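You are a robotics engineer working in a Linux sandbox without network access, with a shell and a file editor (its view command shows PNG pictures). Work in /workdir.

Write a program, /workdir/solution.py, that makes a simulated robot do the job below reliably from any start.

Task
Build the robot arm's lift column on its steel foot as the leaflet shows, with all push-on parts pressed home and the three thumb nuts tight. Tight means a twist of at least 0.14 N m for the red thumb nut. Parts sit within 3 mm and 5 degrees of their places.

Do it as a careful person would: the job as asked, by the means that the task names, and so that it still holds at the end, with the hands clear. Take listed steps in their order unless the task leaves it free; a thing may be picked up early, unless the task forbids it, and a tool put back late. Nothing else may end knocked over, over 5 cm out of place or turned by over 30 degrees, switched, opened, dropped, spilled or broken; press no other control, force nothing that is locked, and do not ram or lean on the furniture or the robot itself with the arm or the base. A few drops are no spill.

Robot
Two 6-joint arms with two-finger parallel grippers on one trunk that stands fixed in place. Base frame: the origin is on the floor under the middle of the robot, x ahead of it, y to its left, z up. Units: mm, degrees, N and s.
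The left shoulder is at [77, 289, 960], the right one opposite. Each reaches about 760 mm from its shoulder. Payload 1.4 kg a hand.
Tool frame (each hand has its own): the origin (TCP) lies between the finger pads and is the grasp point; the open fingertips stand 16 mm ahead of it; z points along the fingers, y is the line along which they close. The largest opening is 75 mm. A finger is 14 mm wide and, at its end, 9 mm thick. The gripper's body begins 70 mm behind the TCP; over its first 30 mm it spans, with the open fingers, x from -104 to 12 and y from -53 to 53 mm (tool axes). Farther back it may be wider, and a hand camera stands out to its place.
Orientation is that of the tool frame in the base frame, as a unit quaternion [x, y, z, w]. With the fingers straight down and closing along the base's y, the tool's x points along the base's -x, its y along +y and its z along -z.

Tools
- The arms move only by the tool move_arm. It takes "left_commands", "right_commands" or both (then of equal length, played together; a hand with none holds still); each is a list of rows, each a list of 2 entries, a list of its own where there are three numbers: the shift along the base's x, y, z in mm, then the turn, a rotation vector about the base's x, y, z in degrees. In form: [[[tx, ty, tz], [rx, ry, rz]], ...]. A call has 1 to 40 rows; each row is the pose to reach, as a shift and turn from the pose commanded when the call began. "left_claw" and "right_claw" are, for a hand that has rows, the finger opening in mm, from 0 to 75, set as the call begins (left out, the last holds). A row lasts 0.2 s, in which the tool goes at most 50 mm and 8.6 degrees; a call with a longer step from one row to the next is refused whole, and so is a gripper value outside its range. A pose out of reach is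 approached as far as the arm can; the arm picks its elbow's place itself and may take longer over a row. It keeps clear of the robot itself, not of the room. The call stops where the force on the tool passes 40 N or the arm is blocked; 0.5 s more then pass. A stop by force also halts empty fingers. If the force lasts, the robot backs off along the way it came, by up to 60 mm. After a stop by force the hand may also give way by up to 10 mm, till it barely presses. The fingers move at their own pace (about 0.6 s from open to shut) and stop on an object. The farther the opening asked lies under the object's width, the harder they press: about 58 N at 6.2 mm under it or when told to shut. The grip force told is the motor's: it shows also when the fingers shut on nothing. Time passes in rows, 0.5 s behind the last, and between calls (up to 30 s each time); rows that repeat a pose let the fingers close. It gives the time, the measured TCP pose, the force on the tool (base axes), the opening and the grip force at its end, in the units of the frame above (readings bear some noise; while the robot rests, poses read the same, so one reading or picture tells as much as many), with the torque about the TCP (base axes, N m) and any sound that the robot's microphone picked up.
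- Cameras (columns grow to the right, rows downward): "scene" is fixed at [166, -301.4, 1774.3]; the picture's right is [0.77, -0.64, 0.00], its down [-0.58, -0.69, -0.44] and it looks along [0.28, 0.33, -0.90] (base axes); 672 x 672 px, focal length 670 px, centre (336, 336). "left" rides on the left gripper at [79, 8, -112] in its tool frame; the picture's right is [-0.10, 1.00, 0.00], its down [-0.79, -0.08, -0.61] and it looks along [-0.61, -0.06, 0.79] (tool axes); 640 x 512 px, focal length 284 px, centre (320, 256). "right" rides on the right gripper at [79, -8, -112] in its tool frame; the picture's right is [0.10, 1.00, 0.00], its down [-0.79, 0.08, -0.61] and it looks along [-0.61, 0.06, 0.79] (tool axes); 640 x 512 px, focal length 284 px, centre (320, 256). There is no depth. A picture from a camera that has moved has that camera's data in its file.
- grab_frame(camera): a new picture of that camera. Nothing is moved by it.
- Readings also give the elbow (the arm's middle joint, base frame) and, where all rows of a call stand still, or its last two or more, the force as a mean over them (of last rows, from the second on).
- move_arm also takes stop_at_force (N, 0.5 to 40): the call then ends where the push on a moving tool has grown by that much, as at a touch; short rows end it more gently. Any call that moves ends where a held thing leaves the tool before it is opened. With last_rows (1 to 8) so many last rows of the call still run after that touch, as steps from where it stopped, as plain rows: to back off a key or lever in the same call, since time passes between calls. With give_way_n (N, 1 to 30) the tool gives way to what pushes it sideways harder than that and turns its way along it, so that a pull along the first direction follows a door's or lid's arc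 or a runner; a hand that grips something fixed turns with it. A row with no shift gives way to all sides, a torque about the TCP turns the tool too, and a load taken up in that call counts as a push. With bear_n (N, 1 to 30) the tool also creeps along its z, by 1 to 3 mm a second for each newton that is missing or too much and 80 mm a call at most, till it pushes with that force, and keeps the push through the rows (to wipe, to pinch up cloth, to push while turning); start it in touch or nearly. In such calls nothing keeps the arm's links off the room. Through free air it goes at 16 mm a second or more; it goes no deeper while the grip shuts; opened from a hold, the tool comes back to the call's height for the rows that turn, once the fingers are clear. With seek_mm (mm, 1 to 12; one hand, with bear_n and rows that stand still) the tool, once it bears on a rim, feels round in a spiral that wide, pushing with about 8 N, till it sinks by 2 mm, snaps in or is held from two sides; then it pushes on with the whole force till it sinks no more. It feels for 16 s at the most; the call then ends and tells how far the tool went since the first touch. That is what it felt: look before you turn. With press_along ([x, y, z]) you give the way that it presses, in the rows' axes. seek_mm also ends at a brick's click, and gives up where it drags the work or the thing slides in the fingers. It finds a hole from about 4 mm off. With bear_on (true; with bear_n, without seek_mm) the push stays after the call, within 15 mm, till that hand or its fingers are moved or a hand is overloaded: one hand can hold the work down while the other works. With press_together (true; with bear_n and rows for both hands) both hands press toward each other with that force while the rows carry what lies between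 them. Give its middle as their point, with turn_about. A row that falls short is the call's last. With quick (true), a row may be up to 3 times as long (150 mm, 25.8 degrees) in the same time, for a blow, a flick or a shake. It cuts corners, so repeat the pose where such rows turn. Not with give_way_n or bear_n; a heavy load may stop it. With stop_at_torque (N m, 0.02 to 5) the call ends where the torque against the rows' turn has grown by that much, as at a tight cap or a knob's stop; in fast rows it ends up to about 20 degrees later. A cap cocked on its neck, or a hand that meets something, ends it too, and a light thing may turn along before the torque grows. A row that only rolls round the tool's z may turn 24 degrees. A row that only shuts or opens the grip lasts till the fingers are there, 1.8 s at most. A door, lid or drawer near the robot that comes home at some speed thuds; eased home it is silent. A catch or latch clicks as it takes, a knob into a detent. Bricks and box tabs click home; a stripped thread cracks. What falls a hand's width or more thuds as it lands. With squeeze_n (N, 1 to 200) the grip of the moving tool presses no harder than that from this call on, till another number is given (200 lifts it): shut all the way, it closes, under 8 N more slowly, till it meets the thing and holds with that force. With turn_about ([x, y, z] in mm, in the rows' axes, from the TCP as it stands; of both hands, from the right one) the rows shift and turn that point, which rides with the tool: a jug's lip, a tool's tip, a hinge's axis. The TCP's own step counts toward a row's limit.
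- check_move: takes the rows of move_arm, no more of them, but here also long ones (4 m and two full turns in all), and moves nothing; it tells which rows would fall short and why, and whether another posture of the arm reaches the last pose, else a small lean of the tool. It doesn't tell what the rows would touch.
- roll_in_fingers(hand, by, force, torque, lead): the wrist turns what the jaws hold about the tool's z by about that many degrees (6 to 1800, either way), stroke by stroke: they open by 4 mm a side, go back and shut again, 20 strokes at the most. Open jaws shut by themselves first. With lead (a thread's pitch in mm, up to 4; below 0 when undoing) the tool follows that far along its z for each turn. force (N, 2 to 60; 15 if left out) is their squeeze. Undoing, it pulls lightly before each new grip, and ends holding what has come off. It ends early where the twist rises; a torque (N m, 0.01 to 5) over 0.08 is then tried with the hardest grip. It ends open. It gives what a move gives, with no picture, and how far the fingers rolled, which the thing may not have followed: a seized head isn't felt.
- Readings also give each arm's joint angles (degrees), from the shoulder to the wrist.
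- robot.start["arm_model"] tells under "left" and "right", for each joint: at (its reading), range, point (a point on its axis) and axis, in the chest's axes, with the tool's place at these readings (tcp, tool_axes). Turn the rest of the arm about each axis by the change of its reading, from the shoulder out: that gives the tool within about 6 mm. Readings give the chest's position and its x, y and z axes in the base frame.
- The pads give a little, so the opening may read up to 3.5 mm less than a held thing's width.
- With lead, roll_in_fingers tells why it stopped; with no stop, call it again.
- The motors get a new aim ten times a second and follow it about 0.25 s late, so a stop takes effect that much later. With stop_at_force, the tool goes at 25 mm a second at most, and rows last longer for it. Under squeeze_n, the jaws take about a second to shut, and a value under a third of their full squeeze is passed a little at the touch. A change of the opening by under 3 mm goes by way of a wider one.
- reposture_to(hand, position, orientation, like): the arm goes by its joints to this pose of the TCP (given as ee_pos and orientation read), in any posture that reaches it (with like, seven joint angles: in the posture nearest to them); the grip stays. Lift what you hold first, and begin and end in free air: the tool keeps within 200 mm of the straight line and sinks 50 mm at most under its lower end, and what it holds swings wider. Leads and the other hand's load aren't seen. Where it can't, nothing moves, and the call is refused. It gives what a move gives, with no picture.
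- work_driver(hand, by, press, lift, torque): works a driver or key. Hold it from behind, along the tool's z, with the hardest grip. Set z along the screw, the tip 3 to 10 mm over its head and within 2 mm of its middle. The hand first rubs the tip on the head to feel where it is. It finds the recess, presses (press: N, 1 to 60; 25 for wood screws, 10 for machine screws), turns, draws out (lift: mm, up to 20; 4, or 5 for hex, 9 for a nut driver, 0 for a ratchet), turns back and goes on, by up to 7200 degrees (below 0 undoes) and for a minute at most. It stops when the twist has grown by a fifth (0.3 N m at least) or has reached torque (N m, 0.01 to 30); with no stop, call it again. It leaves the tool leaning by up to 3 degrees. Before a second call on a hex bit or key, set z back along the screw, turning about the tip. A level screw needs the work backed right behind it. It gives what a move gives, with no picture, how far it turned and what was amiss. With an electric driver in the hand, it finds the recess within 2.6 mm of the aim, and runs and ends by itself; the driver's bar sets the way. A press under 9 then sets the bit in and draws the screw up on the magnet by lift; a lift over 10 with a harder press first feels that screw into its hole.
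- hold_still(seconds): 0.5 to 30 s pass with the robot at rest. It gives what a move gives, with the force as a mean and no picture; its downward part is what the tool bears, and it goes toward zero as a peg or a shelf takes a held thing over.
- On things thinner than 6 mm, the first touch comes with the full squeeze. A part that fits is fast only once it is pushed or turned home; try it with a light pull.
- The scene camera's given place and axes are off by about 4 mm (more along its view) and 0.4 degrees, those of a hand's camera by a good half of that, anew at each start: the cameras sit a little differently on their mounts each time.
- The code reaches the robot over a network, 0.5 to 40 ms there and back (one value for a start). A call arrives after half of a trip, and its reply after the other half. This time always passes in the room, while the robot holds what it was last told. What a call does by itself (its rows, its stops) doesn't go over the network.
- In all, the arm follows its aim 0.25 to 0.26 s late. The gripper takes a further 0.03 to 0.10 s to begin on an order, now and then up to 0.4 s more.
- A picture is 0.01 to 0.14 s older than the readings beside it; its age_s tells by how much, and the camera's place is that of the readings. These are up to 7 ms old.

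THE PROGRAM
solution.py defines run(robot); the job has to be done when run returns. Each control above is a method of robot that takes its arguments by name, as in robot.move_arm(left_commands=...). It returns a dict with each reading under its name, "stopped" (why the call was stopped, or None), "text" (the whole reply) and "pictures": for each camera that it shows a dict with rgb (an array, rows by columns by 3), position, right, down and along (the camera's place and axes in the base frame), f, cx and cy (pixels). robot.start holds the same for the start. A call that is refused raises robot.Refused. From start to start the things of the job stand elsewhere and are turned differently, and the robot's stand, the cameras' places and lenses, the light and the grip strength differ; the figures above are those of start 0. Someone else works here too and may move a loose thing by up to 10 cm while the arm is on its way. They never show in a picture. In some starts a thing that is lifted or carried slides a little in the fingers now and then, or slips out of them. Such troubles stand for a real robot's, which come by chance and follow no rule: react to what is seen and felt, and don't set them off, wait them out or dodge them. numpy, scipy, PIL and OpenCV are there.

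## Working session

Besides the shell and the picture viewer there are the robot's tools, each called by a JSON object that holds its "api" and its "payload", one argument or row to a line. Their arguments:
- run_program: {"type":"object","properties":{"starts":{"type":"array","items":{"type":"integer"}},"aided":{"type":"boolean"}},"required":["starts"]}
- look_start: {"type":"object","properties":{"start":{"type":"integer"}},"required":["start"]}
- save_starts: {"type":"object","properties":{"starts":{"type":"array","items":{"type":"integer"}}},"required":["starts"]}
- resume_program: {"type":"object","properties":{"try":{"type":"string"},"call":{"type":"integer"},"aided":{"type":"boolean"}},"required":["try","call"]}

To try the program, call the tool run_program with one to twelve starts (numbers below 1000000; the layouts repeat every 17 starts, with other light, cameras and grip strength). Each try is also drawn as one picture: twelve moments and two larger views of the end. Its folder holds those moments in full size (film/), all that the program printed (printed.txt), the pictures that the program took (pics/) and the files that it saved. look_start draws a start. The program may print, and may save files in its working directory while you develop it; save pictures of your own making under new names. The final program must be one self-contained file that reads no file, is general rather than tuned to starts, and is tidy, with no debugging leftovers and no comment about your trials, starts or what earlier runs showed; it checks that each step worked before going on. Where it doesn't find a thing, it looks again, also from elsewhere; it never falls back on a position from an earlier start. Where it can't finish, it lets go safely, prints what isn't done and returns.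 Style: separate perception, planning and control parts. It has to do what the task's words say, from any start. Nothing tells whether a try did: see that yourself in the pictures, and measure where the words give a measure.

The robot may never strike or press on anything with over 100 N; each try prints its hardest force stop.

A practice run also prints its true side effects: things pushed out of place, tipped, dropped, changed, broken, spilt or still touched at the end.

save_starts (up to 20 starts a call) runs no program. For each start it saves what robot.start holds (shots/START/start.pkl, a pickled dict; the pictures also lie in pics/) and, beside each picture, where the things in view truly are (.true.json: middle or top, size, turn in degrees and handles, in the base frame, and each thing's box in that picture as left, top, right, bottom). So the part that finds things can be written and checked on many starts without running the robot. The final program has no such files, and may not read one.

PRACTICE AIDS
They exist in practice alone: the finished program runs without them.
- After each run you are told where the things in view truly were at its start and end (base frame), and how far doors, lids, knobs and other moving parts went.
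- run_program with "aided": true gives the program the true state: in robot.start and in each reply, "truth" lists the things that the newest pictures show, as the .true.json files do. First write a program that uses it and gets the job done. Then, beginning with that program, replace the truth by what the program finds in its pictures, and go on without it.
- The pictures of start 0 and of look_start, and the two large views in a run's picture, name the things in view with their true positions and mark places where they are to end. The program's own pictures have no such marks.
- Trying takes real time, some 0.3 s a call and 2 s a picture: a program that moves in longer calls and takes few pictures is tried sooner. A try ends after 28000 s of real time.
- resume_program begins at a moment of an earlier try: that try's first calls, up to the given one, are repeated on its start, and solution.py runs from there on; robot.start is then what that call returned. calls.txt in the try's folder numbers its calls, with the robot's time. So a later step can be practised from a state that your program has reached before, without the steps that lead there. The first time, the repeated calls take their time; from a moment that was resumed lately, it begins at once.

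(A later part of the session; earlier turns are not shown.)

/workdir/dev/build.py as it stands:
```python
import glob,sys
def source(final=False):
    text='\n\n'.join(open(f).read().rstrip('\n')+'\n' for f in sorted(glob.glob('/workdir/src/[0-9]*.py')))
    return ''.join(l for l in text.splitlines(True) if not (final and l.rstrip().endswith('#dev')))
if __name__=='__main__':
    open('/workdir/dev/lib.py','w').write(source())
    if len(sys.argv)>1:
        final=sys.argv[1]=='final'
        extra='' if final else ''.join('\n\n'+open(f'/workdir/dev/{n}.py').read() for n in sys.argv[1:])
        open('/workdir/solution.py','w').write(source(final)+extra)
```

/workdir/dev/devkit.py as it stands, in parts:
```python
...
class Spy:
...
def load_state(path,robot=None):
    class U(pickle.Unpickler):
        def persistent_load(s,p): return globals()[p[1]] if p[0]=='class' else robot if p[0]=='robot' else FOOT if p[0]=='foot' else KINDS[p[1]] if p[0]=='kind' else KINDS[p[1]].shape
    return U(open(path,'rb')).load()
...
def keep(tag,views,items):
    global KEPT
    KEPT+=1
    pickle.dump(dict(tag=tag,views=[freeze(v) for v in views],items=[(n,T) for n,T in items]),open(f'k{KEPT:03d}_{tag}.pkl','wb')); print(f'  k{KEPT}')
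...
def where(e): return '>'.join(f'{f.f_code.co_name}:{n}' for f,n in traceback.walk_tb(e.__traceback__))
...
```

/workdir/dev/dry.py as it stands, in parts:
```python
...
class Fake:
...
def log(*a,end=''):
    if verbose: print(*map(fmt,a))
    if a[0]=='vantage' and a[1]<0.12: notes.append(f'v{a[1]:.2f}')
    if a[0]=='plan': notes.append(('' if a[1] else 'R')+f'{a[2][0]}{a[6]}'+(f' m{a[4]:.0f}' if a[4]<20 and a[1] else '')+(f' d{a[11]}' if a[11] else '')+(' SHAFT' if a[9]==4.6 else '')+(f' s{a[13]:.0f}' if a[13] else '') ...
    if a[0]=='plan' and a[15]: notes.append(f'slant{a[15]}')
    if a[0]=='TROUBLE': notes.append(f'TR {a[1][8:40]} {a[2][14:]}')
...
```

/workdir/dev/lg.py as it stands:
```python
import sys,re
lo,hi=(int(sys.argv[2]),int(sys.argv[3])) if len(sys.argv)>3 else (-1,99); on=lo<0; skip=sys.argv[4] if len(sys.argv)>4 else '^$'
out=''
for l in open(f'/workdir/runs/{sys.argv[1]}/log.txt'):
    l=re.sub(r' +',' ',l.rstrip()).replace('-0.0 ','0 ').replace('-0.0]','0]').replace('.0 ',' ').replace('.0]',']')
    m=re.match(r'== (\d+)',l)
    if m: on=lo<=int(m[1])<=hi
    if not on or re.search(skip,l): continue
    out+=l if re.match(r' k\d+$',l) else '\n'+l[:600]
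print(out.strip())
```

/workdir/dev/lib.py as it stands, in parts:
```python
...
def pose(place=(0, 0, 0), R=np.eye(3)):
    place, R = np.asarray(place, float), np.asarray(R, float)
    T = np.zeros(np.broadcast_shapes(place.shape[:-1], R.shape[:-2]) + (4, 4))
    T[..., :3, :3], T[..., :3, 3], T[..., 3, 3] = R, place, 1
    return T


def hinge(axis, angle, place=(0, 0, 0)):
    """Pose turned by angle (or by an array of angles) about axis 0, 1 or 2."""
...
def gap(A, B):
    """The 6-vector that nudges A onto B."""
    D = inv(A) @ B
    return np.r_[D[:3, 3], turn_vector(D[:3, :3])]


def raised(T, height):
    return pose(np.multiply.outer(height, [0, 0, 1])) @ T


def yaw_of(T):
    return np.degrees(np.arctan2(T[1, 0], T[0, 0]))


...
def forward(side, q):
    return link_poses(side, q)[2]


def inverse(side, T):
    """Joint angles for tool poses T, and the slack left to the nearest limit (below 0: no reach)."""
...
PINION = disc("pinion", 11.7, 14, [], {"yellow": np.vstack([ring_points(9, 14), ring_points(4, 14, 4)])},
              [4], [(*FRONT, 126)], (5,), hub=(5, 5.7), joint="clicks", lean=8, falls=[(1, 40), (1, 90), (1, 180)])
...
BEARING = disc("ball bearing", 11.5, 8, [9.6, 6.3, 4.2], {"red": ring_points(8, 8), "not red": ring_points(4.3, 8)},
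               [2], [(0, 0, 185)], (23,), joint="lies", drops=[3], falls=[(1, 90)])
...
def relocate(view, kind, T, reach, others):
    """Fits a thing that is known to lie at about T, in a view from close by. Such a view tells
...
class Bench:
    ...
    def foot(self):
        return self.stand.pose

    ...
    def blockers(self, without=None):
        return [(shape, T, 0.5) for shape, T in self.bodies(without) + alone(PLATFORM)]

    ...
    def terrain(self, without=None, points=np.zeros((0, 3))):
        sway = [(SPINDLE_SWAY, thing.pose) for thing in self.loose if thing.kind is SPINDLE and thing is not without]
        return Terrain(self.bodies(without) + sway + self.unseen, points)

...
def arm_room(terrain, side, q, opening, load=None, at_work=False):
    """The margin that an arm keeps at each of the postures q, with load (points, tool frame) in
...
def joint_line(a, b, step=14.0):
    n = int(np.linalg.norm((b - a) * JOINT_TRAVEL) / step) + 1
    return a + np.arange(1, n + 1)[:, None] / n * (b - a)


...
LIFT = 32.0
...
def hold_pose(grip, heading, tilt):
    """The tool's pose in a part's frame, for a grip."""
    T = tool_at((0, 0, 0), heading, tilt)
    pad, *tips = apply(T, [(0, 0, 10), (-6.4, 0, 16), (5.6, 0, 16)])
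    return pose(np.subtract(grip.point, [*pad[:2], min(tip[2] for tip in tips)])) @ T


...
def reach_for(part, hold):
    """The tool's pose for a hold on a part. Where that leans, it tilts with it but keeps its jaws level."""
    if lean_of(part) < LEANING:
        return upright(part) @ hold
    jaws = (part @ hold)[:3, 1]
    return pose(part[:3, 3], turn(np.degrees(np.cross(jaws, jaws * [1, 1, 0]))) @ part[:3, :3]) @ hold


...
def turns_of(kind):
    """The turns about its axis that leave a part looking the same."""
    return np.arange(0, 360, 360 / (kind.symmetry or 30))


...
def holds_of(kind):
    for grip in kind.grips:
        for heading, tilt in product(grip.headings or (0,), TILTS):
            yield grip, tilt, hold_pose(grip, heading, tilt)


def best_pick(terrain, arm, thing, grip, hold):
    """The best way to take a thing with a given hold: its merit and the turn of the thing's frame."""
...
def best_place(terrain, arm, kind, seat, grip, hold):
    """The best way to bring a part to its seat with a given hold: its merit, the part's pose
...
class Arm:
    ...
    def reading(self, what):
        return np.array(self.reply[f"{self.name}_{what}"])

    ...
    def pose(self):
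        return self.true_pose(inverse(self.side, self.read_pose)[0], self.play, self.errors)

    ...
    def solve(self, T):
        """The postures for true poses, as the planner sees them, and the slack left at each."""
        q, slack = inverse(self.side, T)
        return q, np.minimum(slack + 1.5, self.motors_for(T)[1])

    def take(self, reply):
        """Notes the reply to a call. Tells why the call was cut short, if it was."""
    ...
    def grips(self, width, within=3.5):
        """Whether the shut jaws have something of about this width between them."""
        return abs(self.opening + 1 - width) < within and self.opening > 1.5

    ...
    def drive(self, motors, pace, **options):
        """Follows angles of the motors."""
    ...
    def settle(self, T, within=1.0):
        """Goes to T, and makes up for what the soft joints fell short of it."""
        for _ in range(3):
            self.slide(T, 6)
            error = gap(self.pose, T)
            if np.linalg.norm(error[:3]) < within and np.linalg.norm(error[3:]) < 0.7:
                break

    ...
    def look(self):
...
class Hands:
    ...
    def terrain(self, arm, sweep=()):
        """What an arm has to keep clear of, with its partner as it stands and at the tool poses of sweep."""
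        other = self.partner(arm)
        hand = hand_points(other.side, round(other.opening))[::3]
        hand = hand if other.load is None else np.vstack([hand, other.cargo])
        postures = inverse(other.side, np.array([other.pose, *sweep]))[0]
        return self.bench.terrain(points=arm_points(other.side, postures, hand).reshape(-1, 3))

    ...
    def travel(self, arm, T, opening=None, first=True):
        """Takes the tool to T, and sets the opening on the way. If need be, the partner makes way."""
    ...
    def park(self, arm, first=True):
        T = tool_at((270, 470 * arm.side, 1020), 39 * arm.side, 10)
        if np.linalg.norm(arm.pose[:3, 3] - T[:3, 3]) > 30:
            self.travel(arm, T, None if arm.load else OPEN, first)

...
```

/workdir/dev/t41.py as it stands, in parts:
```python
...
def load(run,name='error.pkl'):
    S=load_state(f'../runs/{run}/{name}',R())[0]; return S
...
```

```bash
cd /workdir/dev; cat > exp15.py <<'E'
def run(robot):
    sys.stdout=open('log.txt','w',buffering=1); robot=Spy(robot)
    S,_=load_state('/workdir/runs/033_start110/state0.pkl',robot); H=S.hands; b=H.bench
    for a in H.arms: a.reply=robot.start; a.aim=a.read_pose; a.sounds=''
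    H.ways_in={}
    arm=H.arms[1]; H.park(H.arms[0]); H.park(arm)
    thing=[t for t in b.loose if t.kind is PINION][0]; log(thing.pose[:3,3]); grip=PINION.grips[0]
    for tilt,head in ((-18,None),(-18,0),(-10,0),(0,0),(16,0)):
        hold=hold_pose(grip,0,tilt); ter=b.terrain(thing); m,pt=best_pick(ter,arm,thing,grip,hold)
        E=thing.pose@hinge(2,pt); T=raised(reach_for(E,hold),LIFT); log('tilt',tilt,m,pt,*arm.solve(T))
        if m<0: continue
        try:
            H.travel(arm,T,41)
            for k in range(3):
                v=arm.look(); f=relocate(v,PINION,E,28,b.blockers(thing))
                log(f.quality,(f.pose-E)[:3,3],'pos',(arm.pose-T)[:3,3],arm.reading('joint angles'),inverse(-1,arm.read_pose)[0],arm.reading('contact_force'),arm.reply['stopped']); keep('pick',[v],[(PINION.name,f.pose)])
                if k==0: arm.take(robot.hold_still(seconds=1))
                if k==1: arm.settle(T)
            if head is None: arm.run(forward(-1,joint_line(arm.posture,arm.posture-[0,12,-10,0,0,0])))
            H.park(arm)
        except Trouble as e: log(repr(e),where(e))
E
python build.py devkit exp15; cat > t64.py <<'E'
from dry import *
d=pickle.load(open(f'../shots/0/start.pkl','rb')); R=Fake(d)
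for p in ('state0','state12','error'):
    S=load_state(f'../runs/033_start110/{p}.pkl',R)[0]; b=S.bench
    print(p,[t.pose[:3,3] for t in b.loose if t.kind is PINION],b.foot[:3,3],yaw_of(b.foot),S.hands.arms[1].errors)
print(S.hands.arms[1].reply['text'])
E
python t64.py
```

```text
state0 [array([ 598.15, -257.51,  742.23])] [439.35  68.97 742.  ] -89.03802621671971 [ 0.68 -0.06  0.18 -2.34  0.52 -2.14 -6.39  2.33  1.43 -0.14 -0.67  0.    0.1   0.09 -0.41  0.04  0.07  0.05]
state12 [array([ 599.39, -258.65,  742.23])] [441.37  68.18 742.  ] -89.19424653811043 [ 0.34  0.28 -0.16 -2.26  0.6  -2.04 -6.9   2.3   0.63 -0.13 -0.68  0.    0.32 -0.01 -1.02 -0.11  0.09  0.01]
error [] [441.37  68.18 742.  ] -89.19422442147291 [ 0.34  0.28 -0.16 -2.26  0.6  -2.04 -6.9   2.3   0.63 -0.13 -0.68  0.    0.32 -0.01 -1.02 -0.11  0.09  0.01]
clock: 982.2
left_ee_pos: [279.0, 473.3, 1021.5]
left_orientation: [-0.375, 0.92, 0.024, 0.113]
left_contact_force: [0.7, 1.0, 0.3]
left_wrist_torque: [0.01, 0.03, -0.02]
left_grip_width: 75.0
left_gripper_force: 0.0
left_joint angles: [-39.9, -0.3, 0.0, 94.6, 72.6, 88.7, 4.6]
left_elbow: [73.0, 311.3, 1224.0]
right_ee_pos: [590.9, -268.0, 793.2]
right_orientation: [0.813, -0.575, 0.047, 0.078]
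right_contact_force: [-0.3, 1.3, 0.3]
right_wrist_torque: [0.03, 0.02, -0.04]
right_grip_width: 41.5
right_gripper_force: 0.2
right_joint angles: [11.2, 81.3, 0.0, 17.1, 84.4, 100.1, -98.0]
right_elbow: [336.7, -247.9, 999.6]
right joints allow a turn about the tool's z of: [0.0, -10.0]
chest position: [0.1, -0.0, 959.8]
chest axes: [[1.0, 0.0, 0.0], [0.0, 1.0, 0.0], [0.0, 0.0, 1.0]]
```

{"api": "run_program", "payload": {
  "starts": [110],
  "aided": true
}}

```text
start 110: the program ran to its end; ended at 5 s after 2 calls; force stops 0; side effects: none; picture: runs/034_start110/film.png
truly, at the start (base frame, mm): column foot middle [448.0, 60.0, 838.0], turned -90.0 degrees; stepper motor middle [589.0, 143.0, 772.0], turned -88.0 degrees; orange carriage middle [377.0, 274.0, 751.0], turned -26.0 degrees; blue micro servo middle [396.0, -183.0, 758.0], turned 56.0 degrees; white top plate middle [581.0, 292.0, 749.0], turned -84.0 degrees; red-sealed ball bearing middle [451.0, -220.0, 746.0], turned -105.0 degrees; black bump stop middle [334.0, 100.0, 750.0], turned -2.0 degrees; flanged rod bearing middle [615.0, -218.0, 760.0], turned -68.0 degrees; black bump stop middle [356.0, -105.0, 750.0], turned -40.0 degrees; flanged rod bearing middle [543.0, -78.0, 760.0], turned 42.0 degrees; black bump stop middle [466.0, -269.0, 750.0], turned -88.0 degrees; flanged rod bearing middle [416.0, -76.0, 760.0], turned 168.0 degrees; blue shaft coupler middle [598.0, -98.0, 754.0], turned 13.0 degrees; threaded spindle middle [593.0, 5.0, 815.0], turned -90.0 degrees; limit switch module middle [529.0, -136.0, 755.0], turned -14.0 degrees; yellow pinion middle [597.0, -269.0, 748.0], turned -167.0 degrees
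truly, at the end (base frame, mm): column foot middle [448.0, 60.0, 838.0], turned -90.0 degrees; stepper motor middle [589.0, 143.0, 772.0], turned -88.0 degrees; orange carriage middle [377.0, 274.0, 751.0], turned -26.0 degrees; blue micro servo middle [396.0, -183.0, 758.0], turned 56.0 degrees; white top plate middle [581.0, 292.0, 749.0], turned -84.0 degrees; red-sealed ball bearing middle [451.0, -220.0, 746.0], turned -105.0 degrees; black bump stop middle [334.0, 100.0, 750.0], turned -2.0 degrees; flanged rod bearing middle [615.0, -218.0, 760.0], turned -68.0 degrees; black bump stop middle [356.0, -105.0, 750.0], turned -40.0 degrees; black bump stop middle [466.0, -269.0, 750.0], turned -88.0 degrees; flanged rod bearing middle [416.0, -76.0, 760.0], turned 168.0 degrees; threaded spindle middle [593.0, 5.0, 815.0], turned -90.0 degrees; yellow pinion middle [597.0, -269.0, 748.0], turned -167.0 degrees; purple hand wheel middle [342.0, -224.0, 752.0], turned -152.0 degrees; red thumb nut middle [557.0, 75.0, 748.0], turned -45.0 degrees; red thumb nut middle [335.0, 5.0, 748.0], turned 160.0 degrees
```

```bash
cd /workdir/dev; cat ../runs/034_start110/log.txt | cut -c1-250; python - <<'E'
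from lib import *
np.set_printoptions(precision=2,suppress=True,linewidth=190)
for p,o,j in [((590.9,-268,793.2),[0.813,-0.575,0.047,0.078],[11.2,81.3,17.1,84.4,100.1-90,-98]),((593.8,-55.5,886.4),[-0.216,0.943,0.057,0.247],[24.5,65.3,27.8,57.6,-0.7,-1.1])]:
    T=pose(p,Rotation.from_quat(o).as_matrix()); q=inverse(-1,T); print(q,j,gap(forward(-1,q[0]),T))
E
```

```text
  [598.1 -257.5 742.2]
  tilt -18 -99.0 0.00 [3.8 85.1 13.8 97.4 1.2 -3.5] -122.3
  tilt -18 -99.0 0.00 [3.8 85.1 13.8 97.4 1.2 -3.5] -122.3
  tilt -10 -99.0 0.00 [4.0 83.7 13.8 90.9 0.7 -3.8] -90.9
  tilt 0 -99.0 0.00 [4.2 82.2 13.8 82.4 0.0 -4.0] -49.3
  tilt 16 -99.0 0.00 [4.6 63.6 49.2 49.6 -1.2 -4.3] 15.0
(array([ 11.23,  81.44,  16.82,  84.55, -10.07,  97.98]), np.float64(-3.0562802380078438)) [11.2, 81.3, 17.1, 84.4, 10.099999999999994, -98] [ 0.  0. -0.  0.  0.  0.]
(array([24.5 , 65.32, 27.63, 57.68,  0.68,  1.12]), np.float64(0.5366333839594972)) [24.5, 65.3, 27.8, 57.6, -0.7, -1.1] [ 0. -0.  0.  0. -0.  0.]
```

```bash
cd /workdir/dev; cat > exp15.py <<'E'
def run(robot):
    sys.stdout=open('log.txt','w',buffering=1); robot=Spy(robot)
    S,_=load_state('/workdir/runs/033_start110/state0.pkl',robot); H=S.hands; b=H.bench
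    for a in H.arms: a.reply=robot.start; a.aim=a.read_pose; a.sounds=''
    H.ways_in={}
    arm=H.arms[1]; H.park(H.arms[0]); H.park(arm)
    thing=[t for t in b.loose if t.kind is PINION][0]; log(thing.pose[:3,3]); E=thing.pose
    def Q(q3,up): q2=81.4-0.49*(q3-17)-up; return np.array([9.5,q2,q3,183-q2-q3-3,-10,98])
    H.travel(arm,forward(-1,Q(60,9)),41)
    for q3,up,pace in ((45,4,16),(35,4,16),(29,4,16),(24,4,16),(17,4,16),(45,12,30),(17,4,16),(45,12,30),(27,4,16)):
        arm.drive(joint_line(inverse(-1,arm.aim)[0],Q(q3,up),5),pace)
        for k in range(2*(up<10)):
            v=arm.look(); f=relocate(v,PINION,E,28,b.blockers(thing))
            log(q3,f.quality,(f.pose-E)[:3,3],'pos',arm.pose[:3,3],arm.reading('joint angles'),arm.reading('contact_force'),arm.reply['stopped'])
            if k==0: arm.take(robot.hold_still(seconds=1))
E
python build.py devkit exp15
```

```text
(no output)
```

{"api": "run_program", "payload": {
  "starts": [110],
  "aided": true
}}

```text
start 110: the program ran to its end; ended at 39 s after 34 calls; force stops 0; side effects: none; picture: runs/035_start110/film.png
truly, at the start (base frame, mm): column foot middle [448.0, 60.0, 838.0], turned -90.0 degrees; stepper motor middle [589.0, 143.0, 772.0], turned -88.0 degrees; orange carriage middle [377.0, 274.0, 751.0], turned -26.0 degrees; blue micro servo middle [396.0, -183.0, 758.0], turned 56.0 degrees; white top plate middle [581.0, 292.0, 749.0], turned -84.0 degrees; red-sealed ball bearing middle [451.0, -220.0, 746.0], turned -105.0 degrees; black bump stop middle [334.0, 100.0, 750.0], turned -2.0 degrees; flanged rod bearing middle [615.0, -218.0, 760.0], turned -68.0 degrees; black bump stop middle [356.0, -105.0, 750.0], turned -40.0 degrees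; flanged rod bearing middle [543.0, -78.0, 760.0], turned 42.0 degrees; black bump stop middle [466.0, -269.0, 750.0], turned -88.0 degrees; flanged rod bearing middle [416.0, -76.0, 760.0], turned 168.0 degrees; blue shaft coupler middle [598.0, -98.0, 754.0], turned 13.0 degrees; threaded spindle middle [593.0, 5.0, 815.0], turned -90.0 degrees; limit switch module middle [529.0, -136.0, 755.0], turned -14.0 degrees; yellow pinion middle [597.0, -269.0, 748.0], turned -167.0 degrees
truly, at the end (base frame, mm): column foot middle [448.0, 60.0, 838.0], turned -90.0 degrees; stepper motor middle [589.0, 143.0, 772.0], turned -88.0 degrees; orange carriage middle [377.0, 274.0, 751.0], turned -26.0 degrees; blue micro servo middle [396.0, -183.0, 758.0], turned 56.0 degrees; white top plate middle [581.0, 292.0, 749.0], turned -84.0 degrees; red-sealed ball bearing middle [451.0, -220.0, 746.0], turned -105.0 degrees; black bump stop middle [334.0, 100.0, 750.0], turned -2.0 degrees; black bump stop middle [356.0, -105.0, 750.0], turned -40.0 degrees; black bump stop middle [466.0, -269.0, 750.0], turned -88.0 degrees; flanged rod bearing middle [416.0, -76.0, 760.0], turned 168.0 degrees; threaded spindle middle [593.0, 5.0, 815.0], turned -90.0 degrees; yellow pinion middle [597.0, -269.0, 748.0], turned -167.0 degrees; purple hand wheel middle [342.0, -224.0, 752.0], turned -152.0 degrees; red thumb nut middle [557.0, 75.0, 748.0], turned -45.0 degrees; red thumb nut middle [335.0, 5.0, 748.0], turned 160.0 degrees; red thumb nut middle [505.0, -199.0, 748.0], turned -5.0 degrees
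```

```bash
cd /workdir/dev; cat ../runs/035_start110/log.txt | cut -c1-250
```

```text
  [598.1 -257.5 742.2]
  45 0.92 [2.8 1.1 0.4] pos [577.7 -277.0 829.2] [9.5 63.5 0.0 45.2 71.7 100.3 -98.4] [-4.1 -0.6 0.2] None
  45 0.95 [2.8 1.1 0.4] pos [577.7 -276.9 829.3] [9.5 63.5 0.0 45.2 71.7 100.3 -98.4] [-3.0 -0.4 -0.2] None
  35 0.56 [0.5 -0.6 -0.4] pos [588.7 -274.5 832.1] [9.6 68.3 0.0 35.1 76.7 100.3 -98.4] [0.7 -0.1 1.1] None
  35 0.79 [3.0 1.3 0.4] pos [587.5 -274.7 830.8] [9.6 68.3 0.0 35.4 76.6 100.3 -98.4] [2.2 0.6 1.0] None
  29 0.60 [-1.1 -0.3 -0.2] pos [591.5 -273.7 830.3] [9.6 71.5 0.0 29.3 79.7 100.3 -98.4] [4.7 0.9 -0.3] None
  29 0.66 [4.3 1.8 0.3] pos [590.9 -273.7 829.2] [9.6 71.5 0.0 29.6 79.7 100.3 -98.4] [4.7 0.0 -0.2] None
  24 0.56 [-6.3 -4.0 -1.2] pos [592.8 -274.0 828.1] [9.6 75.4 0.0 21.8 84.0 100.3 -98.4] [1.1 0.4 0.3] None
  24 0.65 [6.0 2.1 0.1] pos [595.9 -273.1 831.3] [9.6 74.6 0.0 22.9 82.7 100.3 -98.4] [2.0 0.5 -0.2] None
  17 0.63 [4.7 0.4 -0.4] pos [597.4 -273.2 832.3] [9.6 76.5 0.0 18.8 84.9 100.3 -98.4] [-2.9 -1.6 0.7] None
  17 0.61 [5.2 0.9 -0.2] pos [597.4 -273.2 832.1] [9.6 76.5 0.0 18.7 84.9 100.3 -98.4] [-0.8 -0.3 -0.4] None
  17 0.83 [-3.0 -1.6 -0.3] pos [600.5 -273.4 834.9] [9.5 78.0 0.0 15.2 86.1 100.3 -98.4] [-1.1 -0.2 0.6] None
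  17 0.90 [-6.4 -2.5 -0.3] pos [599.1 -273.3 834.0] [9.5 78.3 0.0 14.7 86.7 100.3 -98.4] [-0.6 -0.6 1.0] None
  27 0.72 [0.2 -0.7 -0.5] pos [593.4 -273.1 832.1] [9.7 73.3 0.0 25.3 82.0 100.3 -98.3] [-1.4 -1.4 1.1] None
  27 0.61 [5.2 1.6 0.2] pos [592.7 -272.6 830.8] [9.7 72.8 0.0 26.5 81.3 100.3 -98.3] [0.1 -0.5 -0.9] None
```

```bash
cd /workdir/dev; python lg.py 033_start95 1 2 'bear |vantage|foot ' | cut -c1-260 | head -50; cat > t64.py <<'E'
from dry import *
d=pickle.load(open(f'../shots/0/start.pkl','rb')); R=Fake(d)
S=load_state(f'../runs/033_start95/error.pkl',R)[0]; b=S.bench; H=S.hands
t=[t for t in b.loose if t.kind is BEARING][0]; print(t.pose[:3,3],b.foot[:3,3],[(x.kind.name,x.pose[:2,3]) for x in b.loose])
ter=b.terrain(); seat=b.foot@pose(BEARING.seats[0])
for arm in H.arms:
    for grip,tilt,hold in holds_of(BEARING):
        seats=seat@hinge(2,turns_of(BEARING)); q,sl=arm.solve(raised((seats@hold)[:,None],np.array([3,20,38.])))
        ok=sl.min(1)>2; room=[arm_room(ter,arm.side,q[k,0],32,at_work=True)[0] for k in np.flatnonzero(ok)]
        print(arm.name,tilt,round(best_place(ter,arm,BEARING,seat,grip,hold)[0],1),round(best_pick(b.terrain(t),arm,t,grip,hold)[0],1),ok.sum(),max(room,default=None))
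E
python t64.py
```

```text
== 1 limit switch (0, -52, 56) call 229 t 413.2 cpu 161
 plan True right merit 26.3 tilt 32 grip (5,0,13.5) 6.9 drop 0 stroke 0 slant 0 t 413.2 limit switch
 pick fit 0.89 [0.1 0.3 0 0.2 0 1.5] k10
 pick fit 0.67 [0.2 0.3 -0.1 0 0 0] k11
 hold [-0.1 0 -0.3 0 -0.1 0]
 shut c237 F [-0.5 0.2 0.1] w 5.9
 anchor (0.57,0.73) [0.7 -0.7 0] [-0.4 -0.9 -0.8] held 0.74 [5.1 0.3 -1.6 -0.1 -0.1 0] slid 0.70 [5.6 0.3 -1.8 -0.1 -0.1 0] k12
 off [3.9 -0.4 6.7 0.2 0.2 0.2] truth ([2 1],[20 46],0,0)
 anchor (0.59,0.74) [1.2 -1 -0.2] [-0.4 -1 -0.7] held 0.66 [5 0.3 -1.6 -0.1 0.3 0.1] slid 0.62 [5.4 0.3 -1.8 -0.1 0.4 0] k13
 off [-0.5 -0.2 -0.7 0.3 0.3 -0.1] truth ([6 1],[12 38],0,0)
 anchor (0.58,0.72) [1 -1.2 -0.4] [-0.3 -0.9 -0.5] held 0.66 [4.4 0.3 -1.1 -0.1 0.1 -0.1] slid 0.67 [4.6 0.3 -1.2 -0.1 0.2 -0.1] k14
 off [-0.1 2.6 4 0.4 -0.7 -0.2] truth ([5 -2],[16 43],0,1)
 anchor (0.57,0.72) [1.1 -0.9 0] [-0.3 -1 -0.6] held 0.60 [4.4 0.4 -1.8 -0.1 0 0.1] slid 0.60 [5.5 0.3 -1.8 -0.1 0.3 0] k15
 off [-0.6 -0.6 -0.3 -0.2 0.2 0] truth ([5 1],[13 39],0,0)
 anchor (0.59,0.72) [0.2 -0.6 -0.2] [-0.3 -1.1 -0.7] held 0.66 [3.1 0.3 -1.1 0 -0.3 0.1] slid 0.65 [5.1 0.4 -1.5 0 -0.1 0] k16
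 off [-0.3 2.1 3.1 0.3 -0.3 -0.1] truth ([4 -2],[16 42],0,0)
 anchor (0.56,0.72) [-0.2 -0.1 0.3] [-0.1 -1 -0.7] held 0.61 [2.3 0.3 -0.5 0 0.2 0.2] slid 0.69 [5.1 0.3 -1.5 -0.1 0.2 0] k17
 off [2.1 1.4 -0.3 0.2 0.2 -0.1] truth ([3 -1],[13 39],0,0)
 anchor (0.56,0.71) [0.8 -0.9 -0.1] [-0.2 -1.1 -0.7] held 0.63 [-0.1 0 -0.3 0 -0.1 0.2] slid 0.63 [-0.1 0 -0.3 0 -0.1 0.2] k18
 off [-1 -1 -1.5 0 0.3 0.1] truth ([6 2],[12 38],0,0)
 TROUBLE Trouble("it doesn't find its way in") fit_part:2507>put_on:2484>run:2094>work_on:2168>pass_gate:2182
 set down c350 d [0 -0.9] F [-1.2 0.9 2.2] w 5.9
 plan True right merit 25.8 tilt 24 grip (0,0,13.5) 6.9 drop 0 stroke 0 slant 0 t 579.2 limit switch
 pick fit 0.79 [-2.7 -0.2 -2.1 0.2 0 0] k19
 pick fit 0.70 [0.3 -0.4 0.4 0.1 0.1 -0.1] k20
 hold [0.5 0 -0.8 0 -0.2 0]
 shut c358 F [0 -0.3 1.6] w 6.1
 anchor (0.59,0.78) [0.5 -0.6 0.3] [-0.1 -0.8 0.6] held 0.58 [-3.2 0.2 0.1 0.1 -0.4 0.2] slid 0.58 [-3.3 0.2 0.1 0.1 -0.5 0.2] k21
 off [-3.5 0.7 10.4 0.3 -0.5 0.3] truth ([3 0],[20 47],0,3)
 anchor (0.59,0.79) [0.4 -0.6 0] [-0.4 -0.4 -0.2] held 0.56 [-3.1 0.4 0.2 0.1 -0.6 0.1] slid 0.56 [-3.2 0.3 0.2 0.1 -0.6 0.1] k22
 off [0.8 0 -0.1 0.2 -0.3 0] truth ([-1 1],[9 36],0,2)
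 anchor (0.61,0.80) [0.3 -0.5 -0.4] [-0.2 -0.4 -0.1] k23
 on column 0.40 [-0.3 -0.7 0.5 -1.3 -0.2 0.3] 0.67 0.86 307
 seen at 0.50 0.76 snap truth ([0 0],[0 27],0,2)
== 2 shaft coupler (0, 0, 56) call 375 t 606.4 cpu 182
 plan True right merit 28.8 tilt -15 grip (0,0,16) 18.7 drop 0 stroke 0 slant 0 t 606.4 shaft coupler
 pick fit 0.87 [-1.3 -0.8 -0.4 0.1 -0.2 0] k24
 pick fit 0.88 [0.1 -0.1 0.1 0 -0.1 0] k25
 hold [-0.1 0 -0.8 0 -0.2 0]
 shut c383 F [-0.7 0.6 2] w 17.3 snap
 anchor (0.57,0.76) [-0.4 0 -0.1] [-0.4 -0.1 0.6] held 0.68 [-0.3 -0.5 1.8 0 -0.3 0] slid 0.69 [-0.3 -0.5 1.9 0 -0.3 0] k26
 off [0.8 -0.2 9.8 -0.4 -0.3 0] truth ([0 -1],[25 50],0,1)
 anchor (0.58,0.78) [0 -0.4 0] [-0.3 -0.2 0.7] held 0.76 [-0.4 -0.5 1.8 -0.1 -0.3 0] slid 0.76 [-0.4 -0.5 1.8 -0.1 -0.3 0] k27
 off [-0.1 -0.4 0.4 -0.1 -0.1 0] truth ([0 0],[15 41],0,1)
 anchor (0.61,0.78) [-0.3 -0.6 -0.6] [-0.3 -0.2 0.8] k28
 on column -1.00 [0.5 -0.4 -0.4 -0.2 -0.6 0] 0.58 0.84 185
 seen at -0.43 0.70 snap truth ([0 0],[0 25],0,0)
[519.2  -94.52 741.87] [345.23   9.58 742.  ] [('thumb nut', array([ 351.86, -235.09])), ('thumb nut', array([ 581.64, -231.98])), ('thumb nut', array([ 622.13, -306.53])), ('hand wheel', array([ 422.1 , -312.45])), ('ball bearing', array([519.2 , -94.52]))]
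left -30 13.8 -99.0 5 9
left -26 14.0 -99.0 6 9
left -21 14.1 -99.0 6 9
left -18 14.0 -99.0 6 9
left -15 13.9 -99.0 6 9
left -10 13.7 -99.0 6 9
left -5 13.3 -99.0 7 9
left 0 12.4 -99.0 6 9
left 8 14.7 -99.0 16 9
left 16 15.4 -99.0 15 9
left 24 15.4 -99.0 14 9
left 32 15.4 -99.0 14 9
left 39 15.4 -99.0 14 9
left 45 15.4 -99.0 14 9
left 51 15.4 -99.0 14 9
left 56 15.4 -99.0 13 9
left 60 15.4 -99.0 13 9
right -30 13.9 -99.0 6 9
right -26 14.0 -99.0 6 9
right -21 14.0 -99.0 5 9
right -18 13.9 -99.0 5 9
right -15 13.8 -99.0 5 9
right -10 13.5 -99.0 5 9
right -5 12.7 -99.0 4 9
right 0 10.0 -99.0 2 9
right 8 13.3 -99.0 10 9
right 16 15.4 -99.0 14 9
right 24 15.4 -99.0 14 9
right 32 15.4 -99.0 14 9
right 39 15.4 -99.0 14 9
right 45 15.4 -99.0 14 9
right 51 15.4 -99.0 14 9
right 56 15.4 -99.0 13 9
right 60 15.4 -99.0 13 9
```

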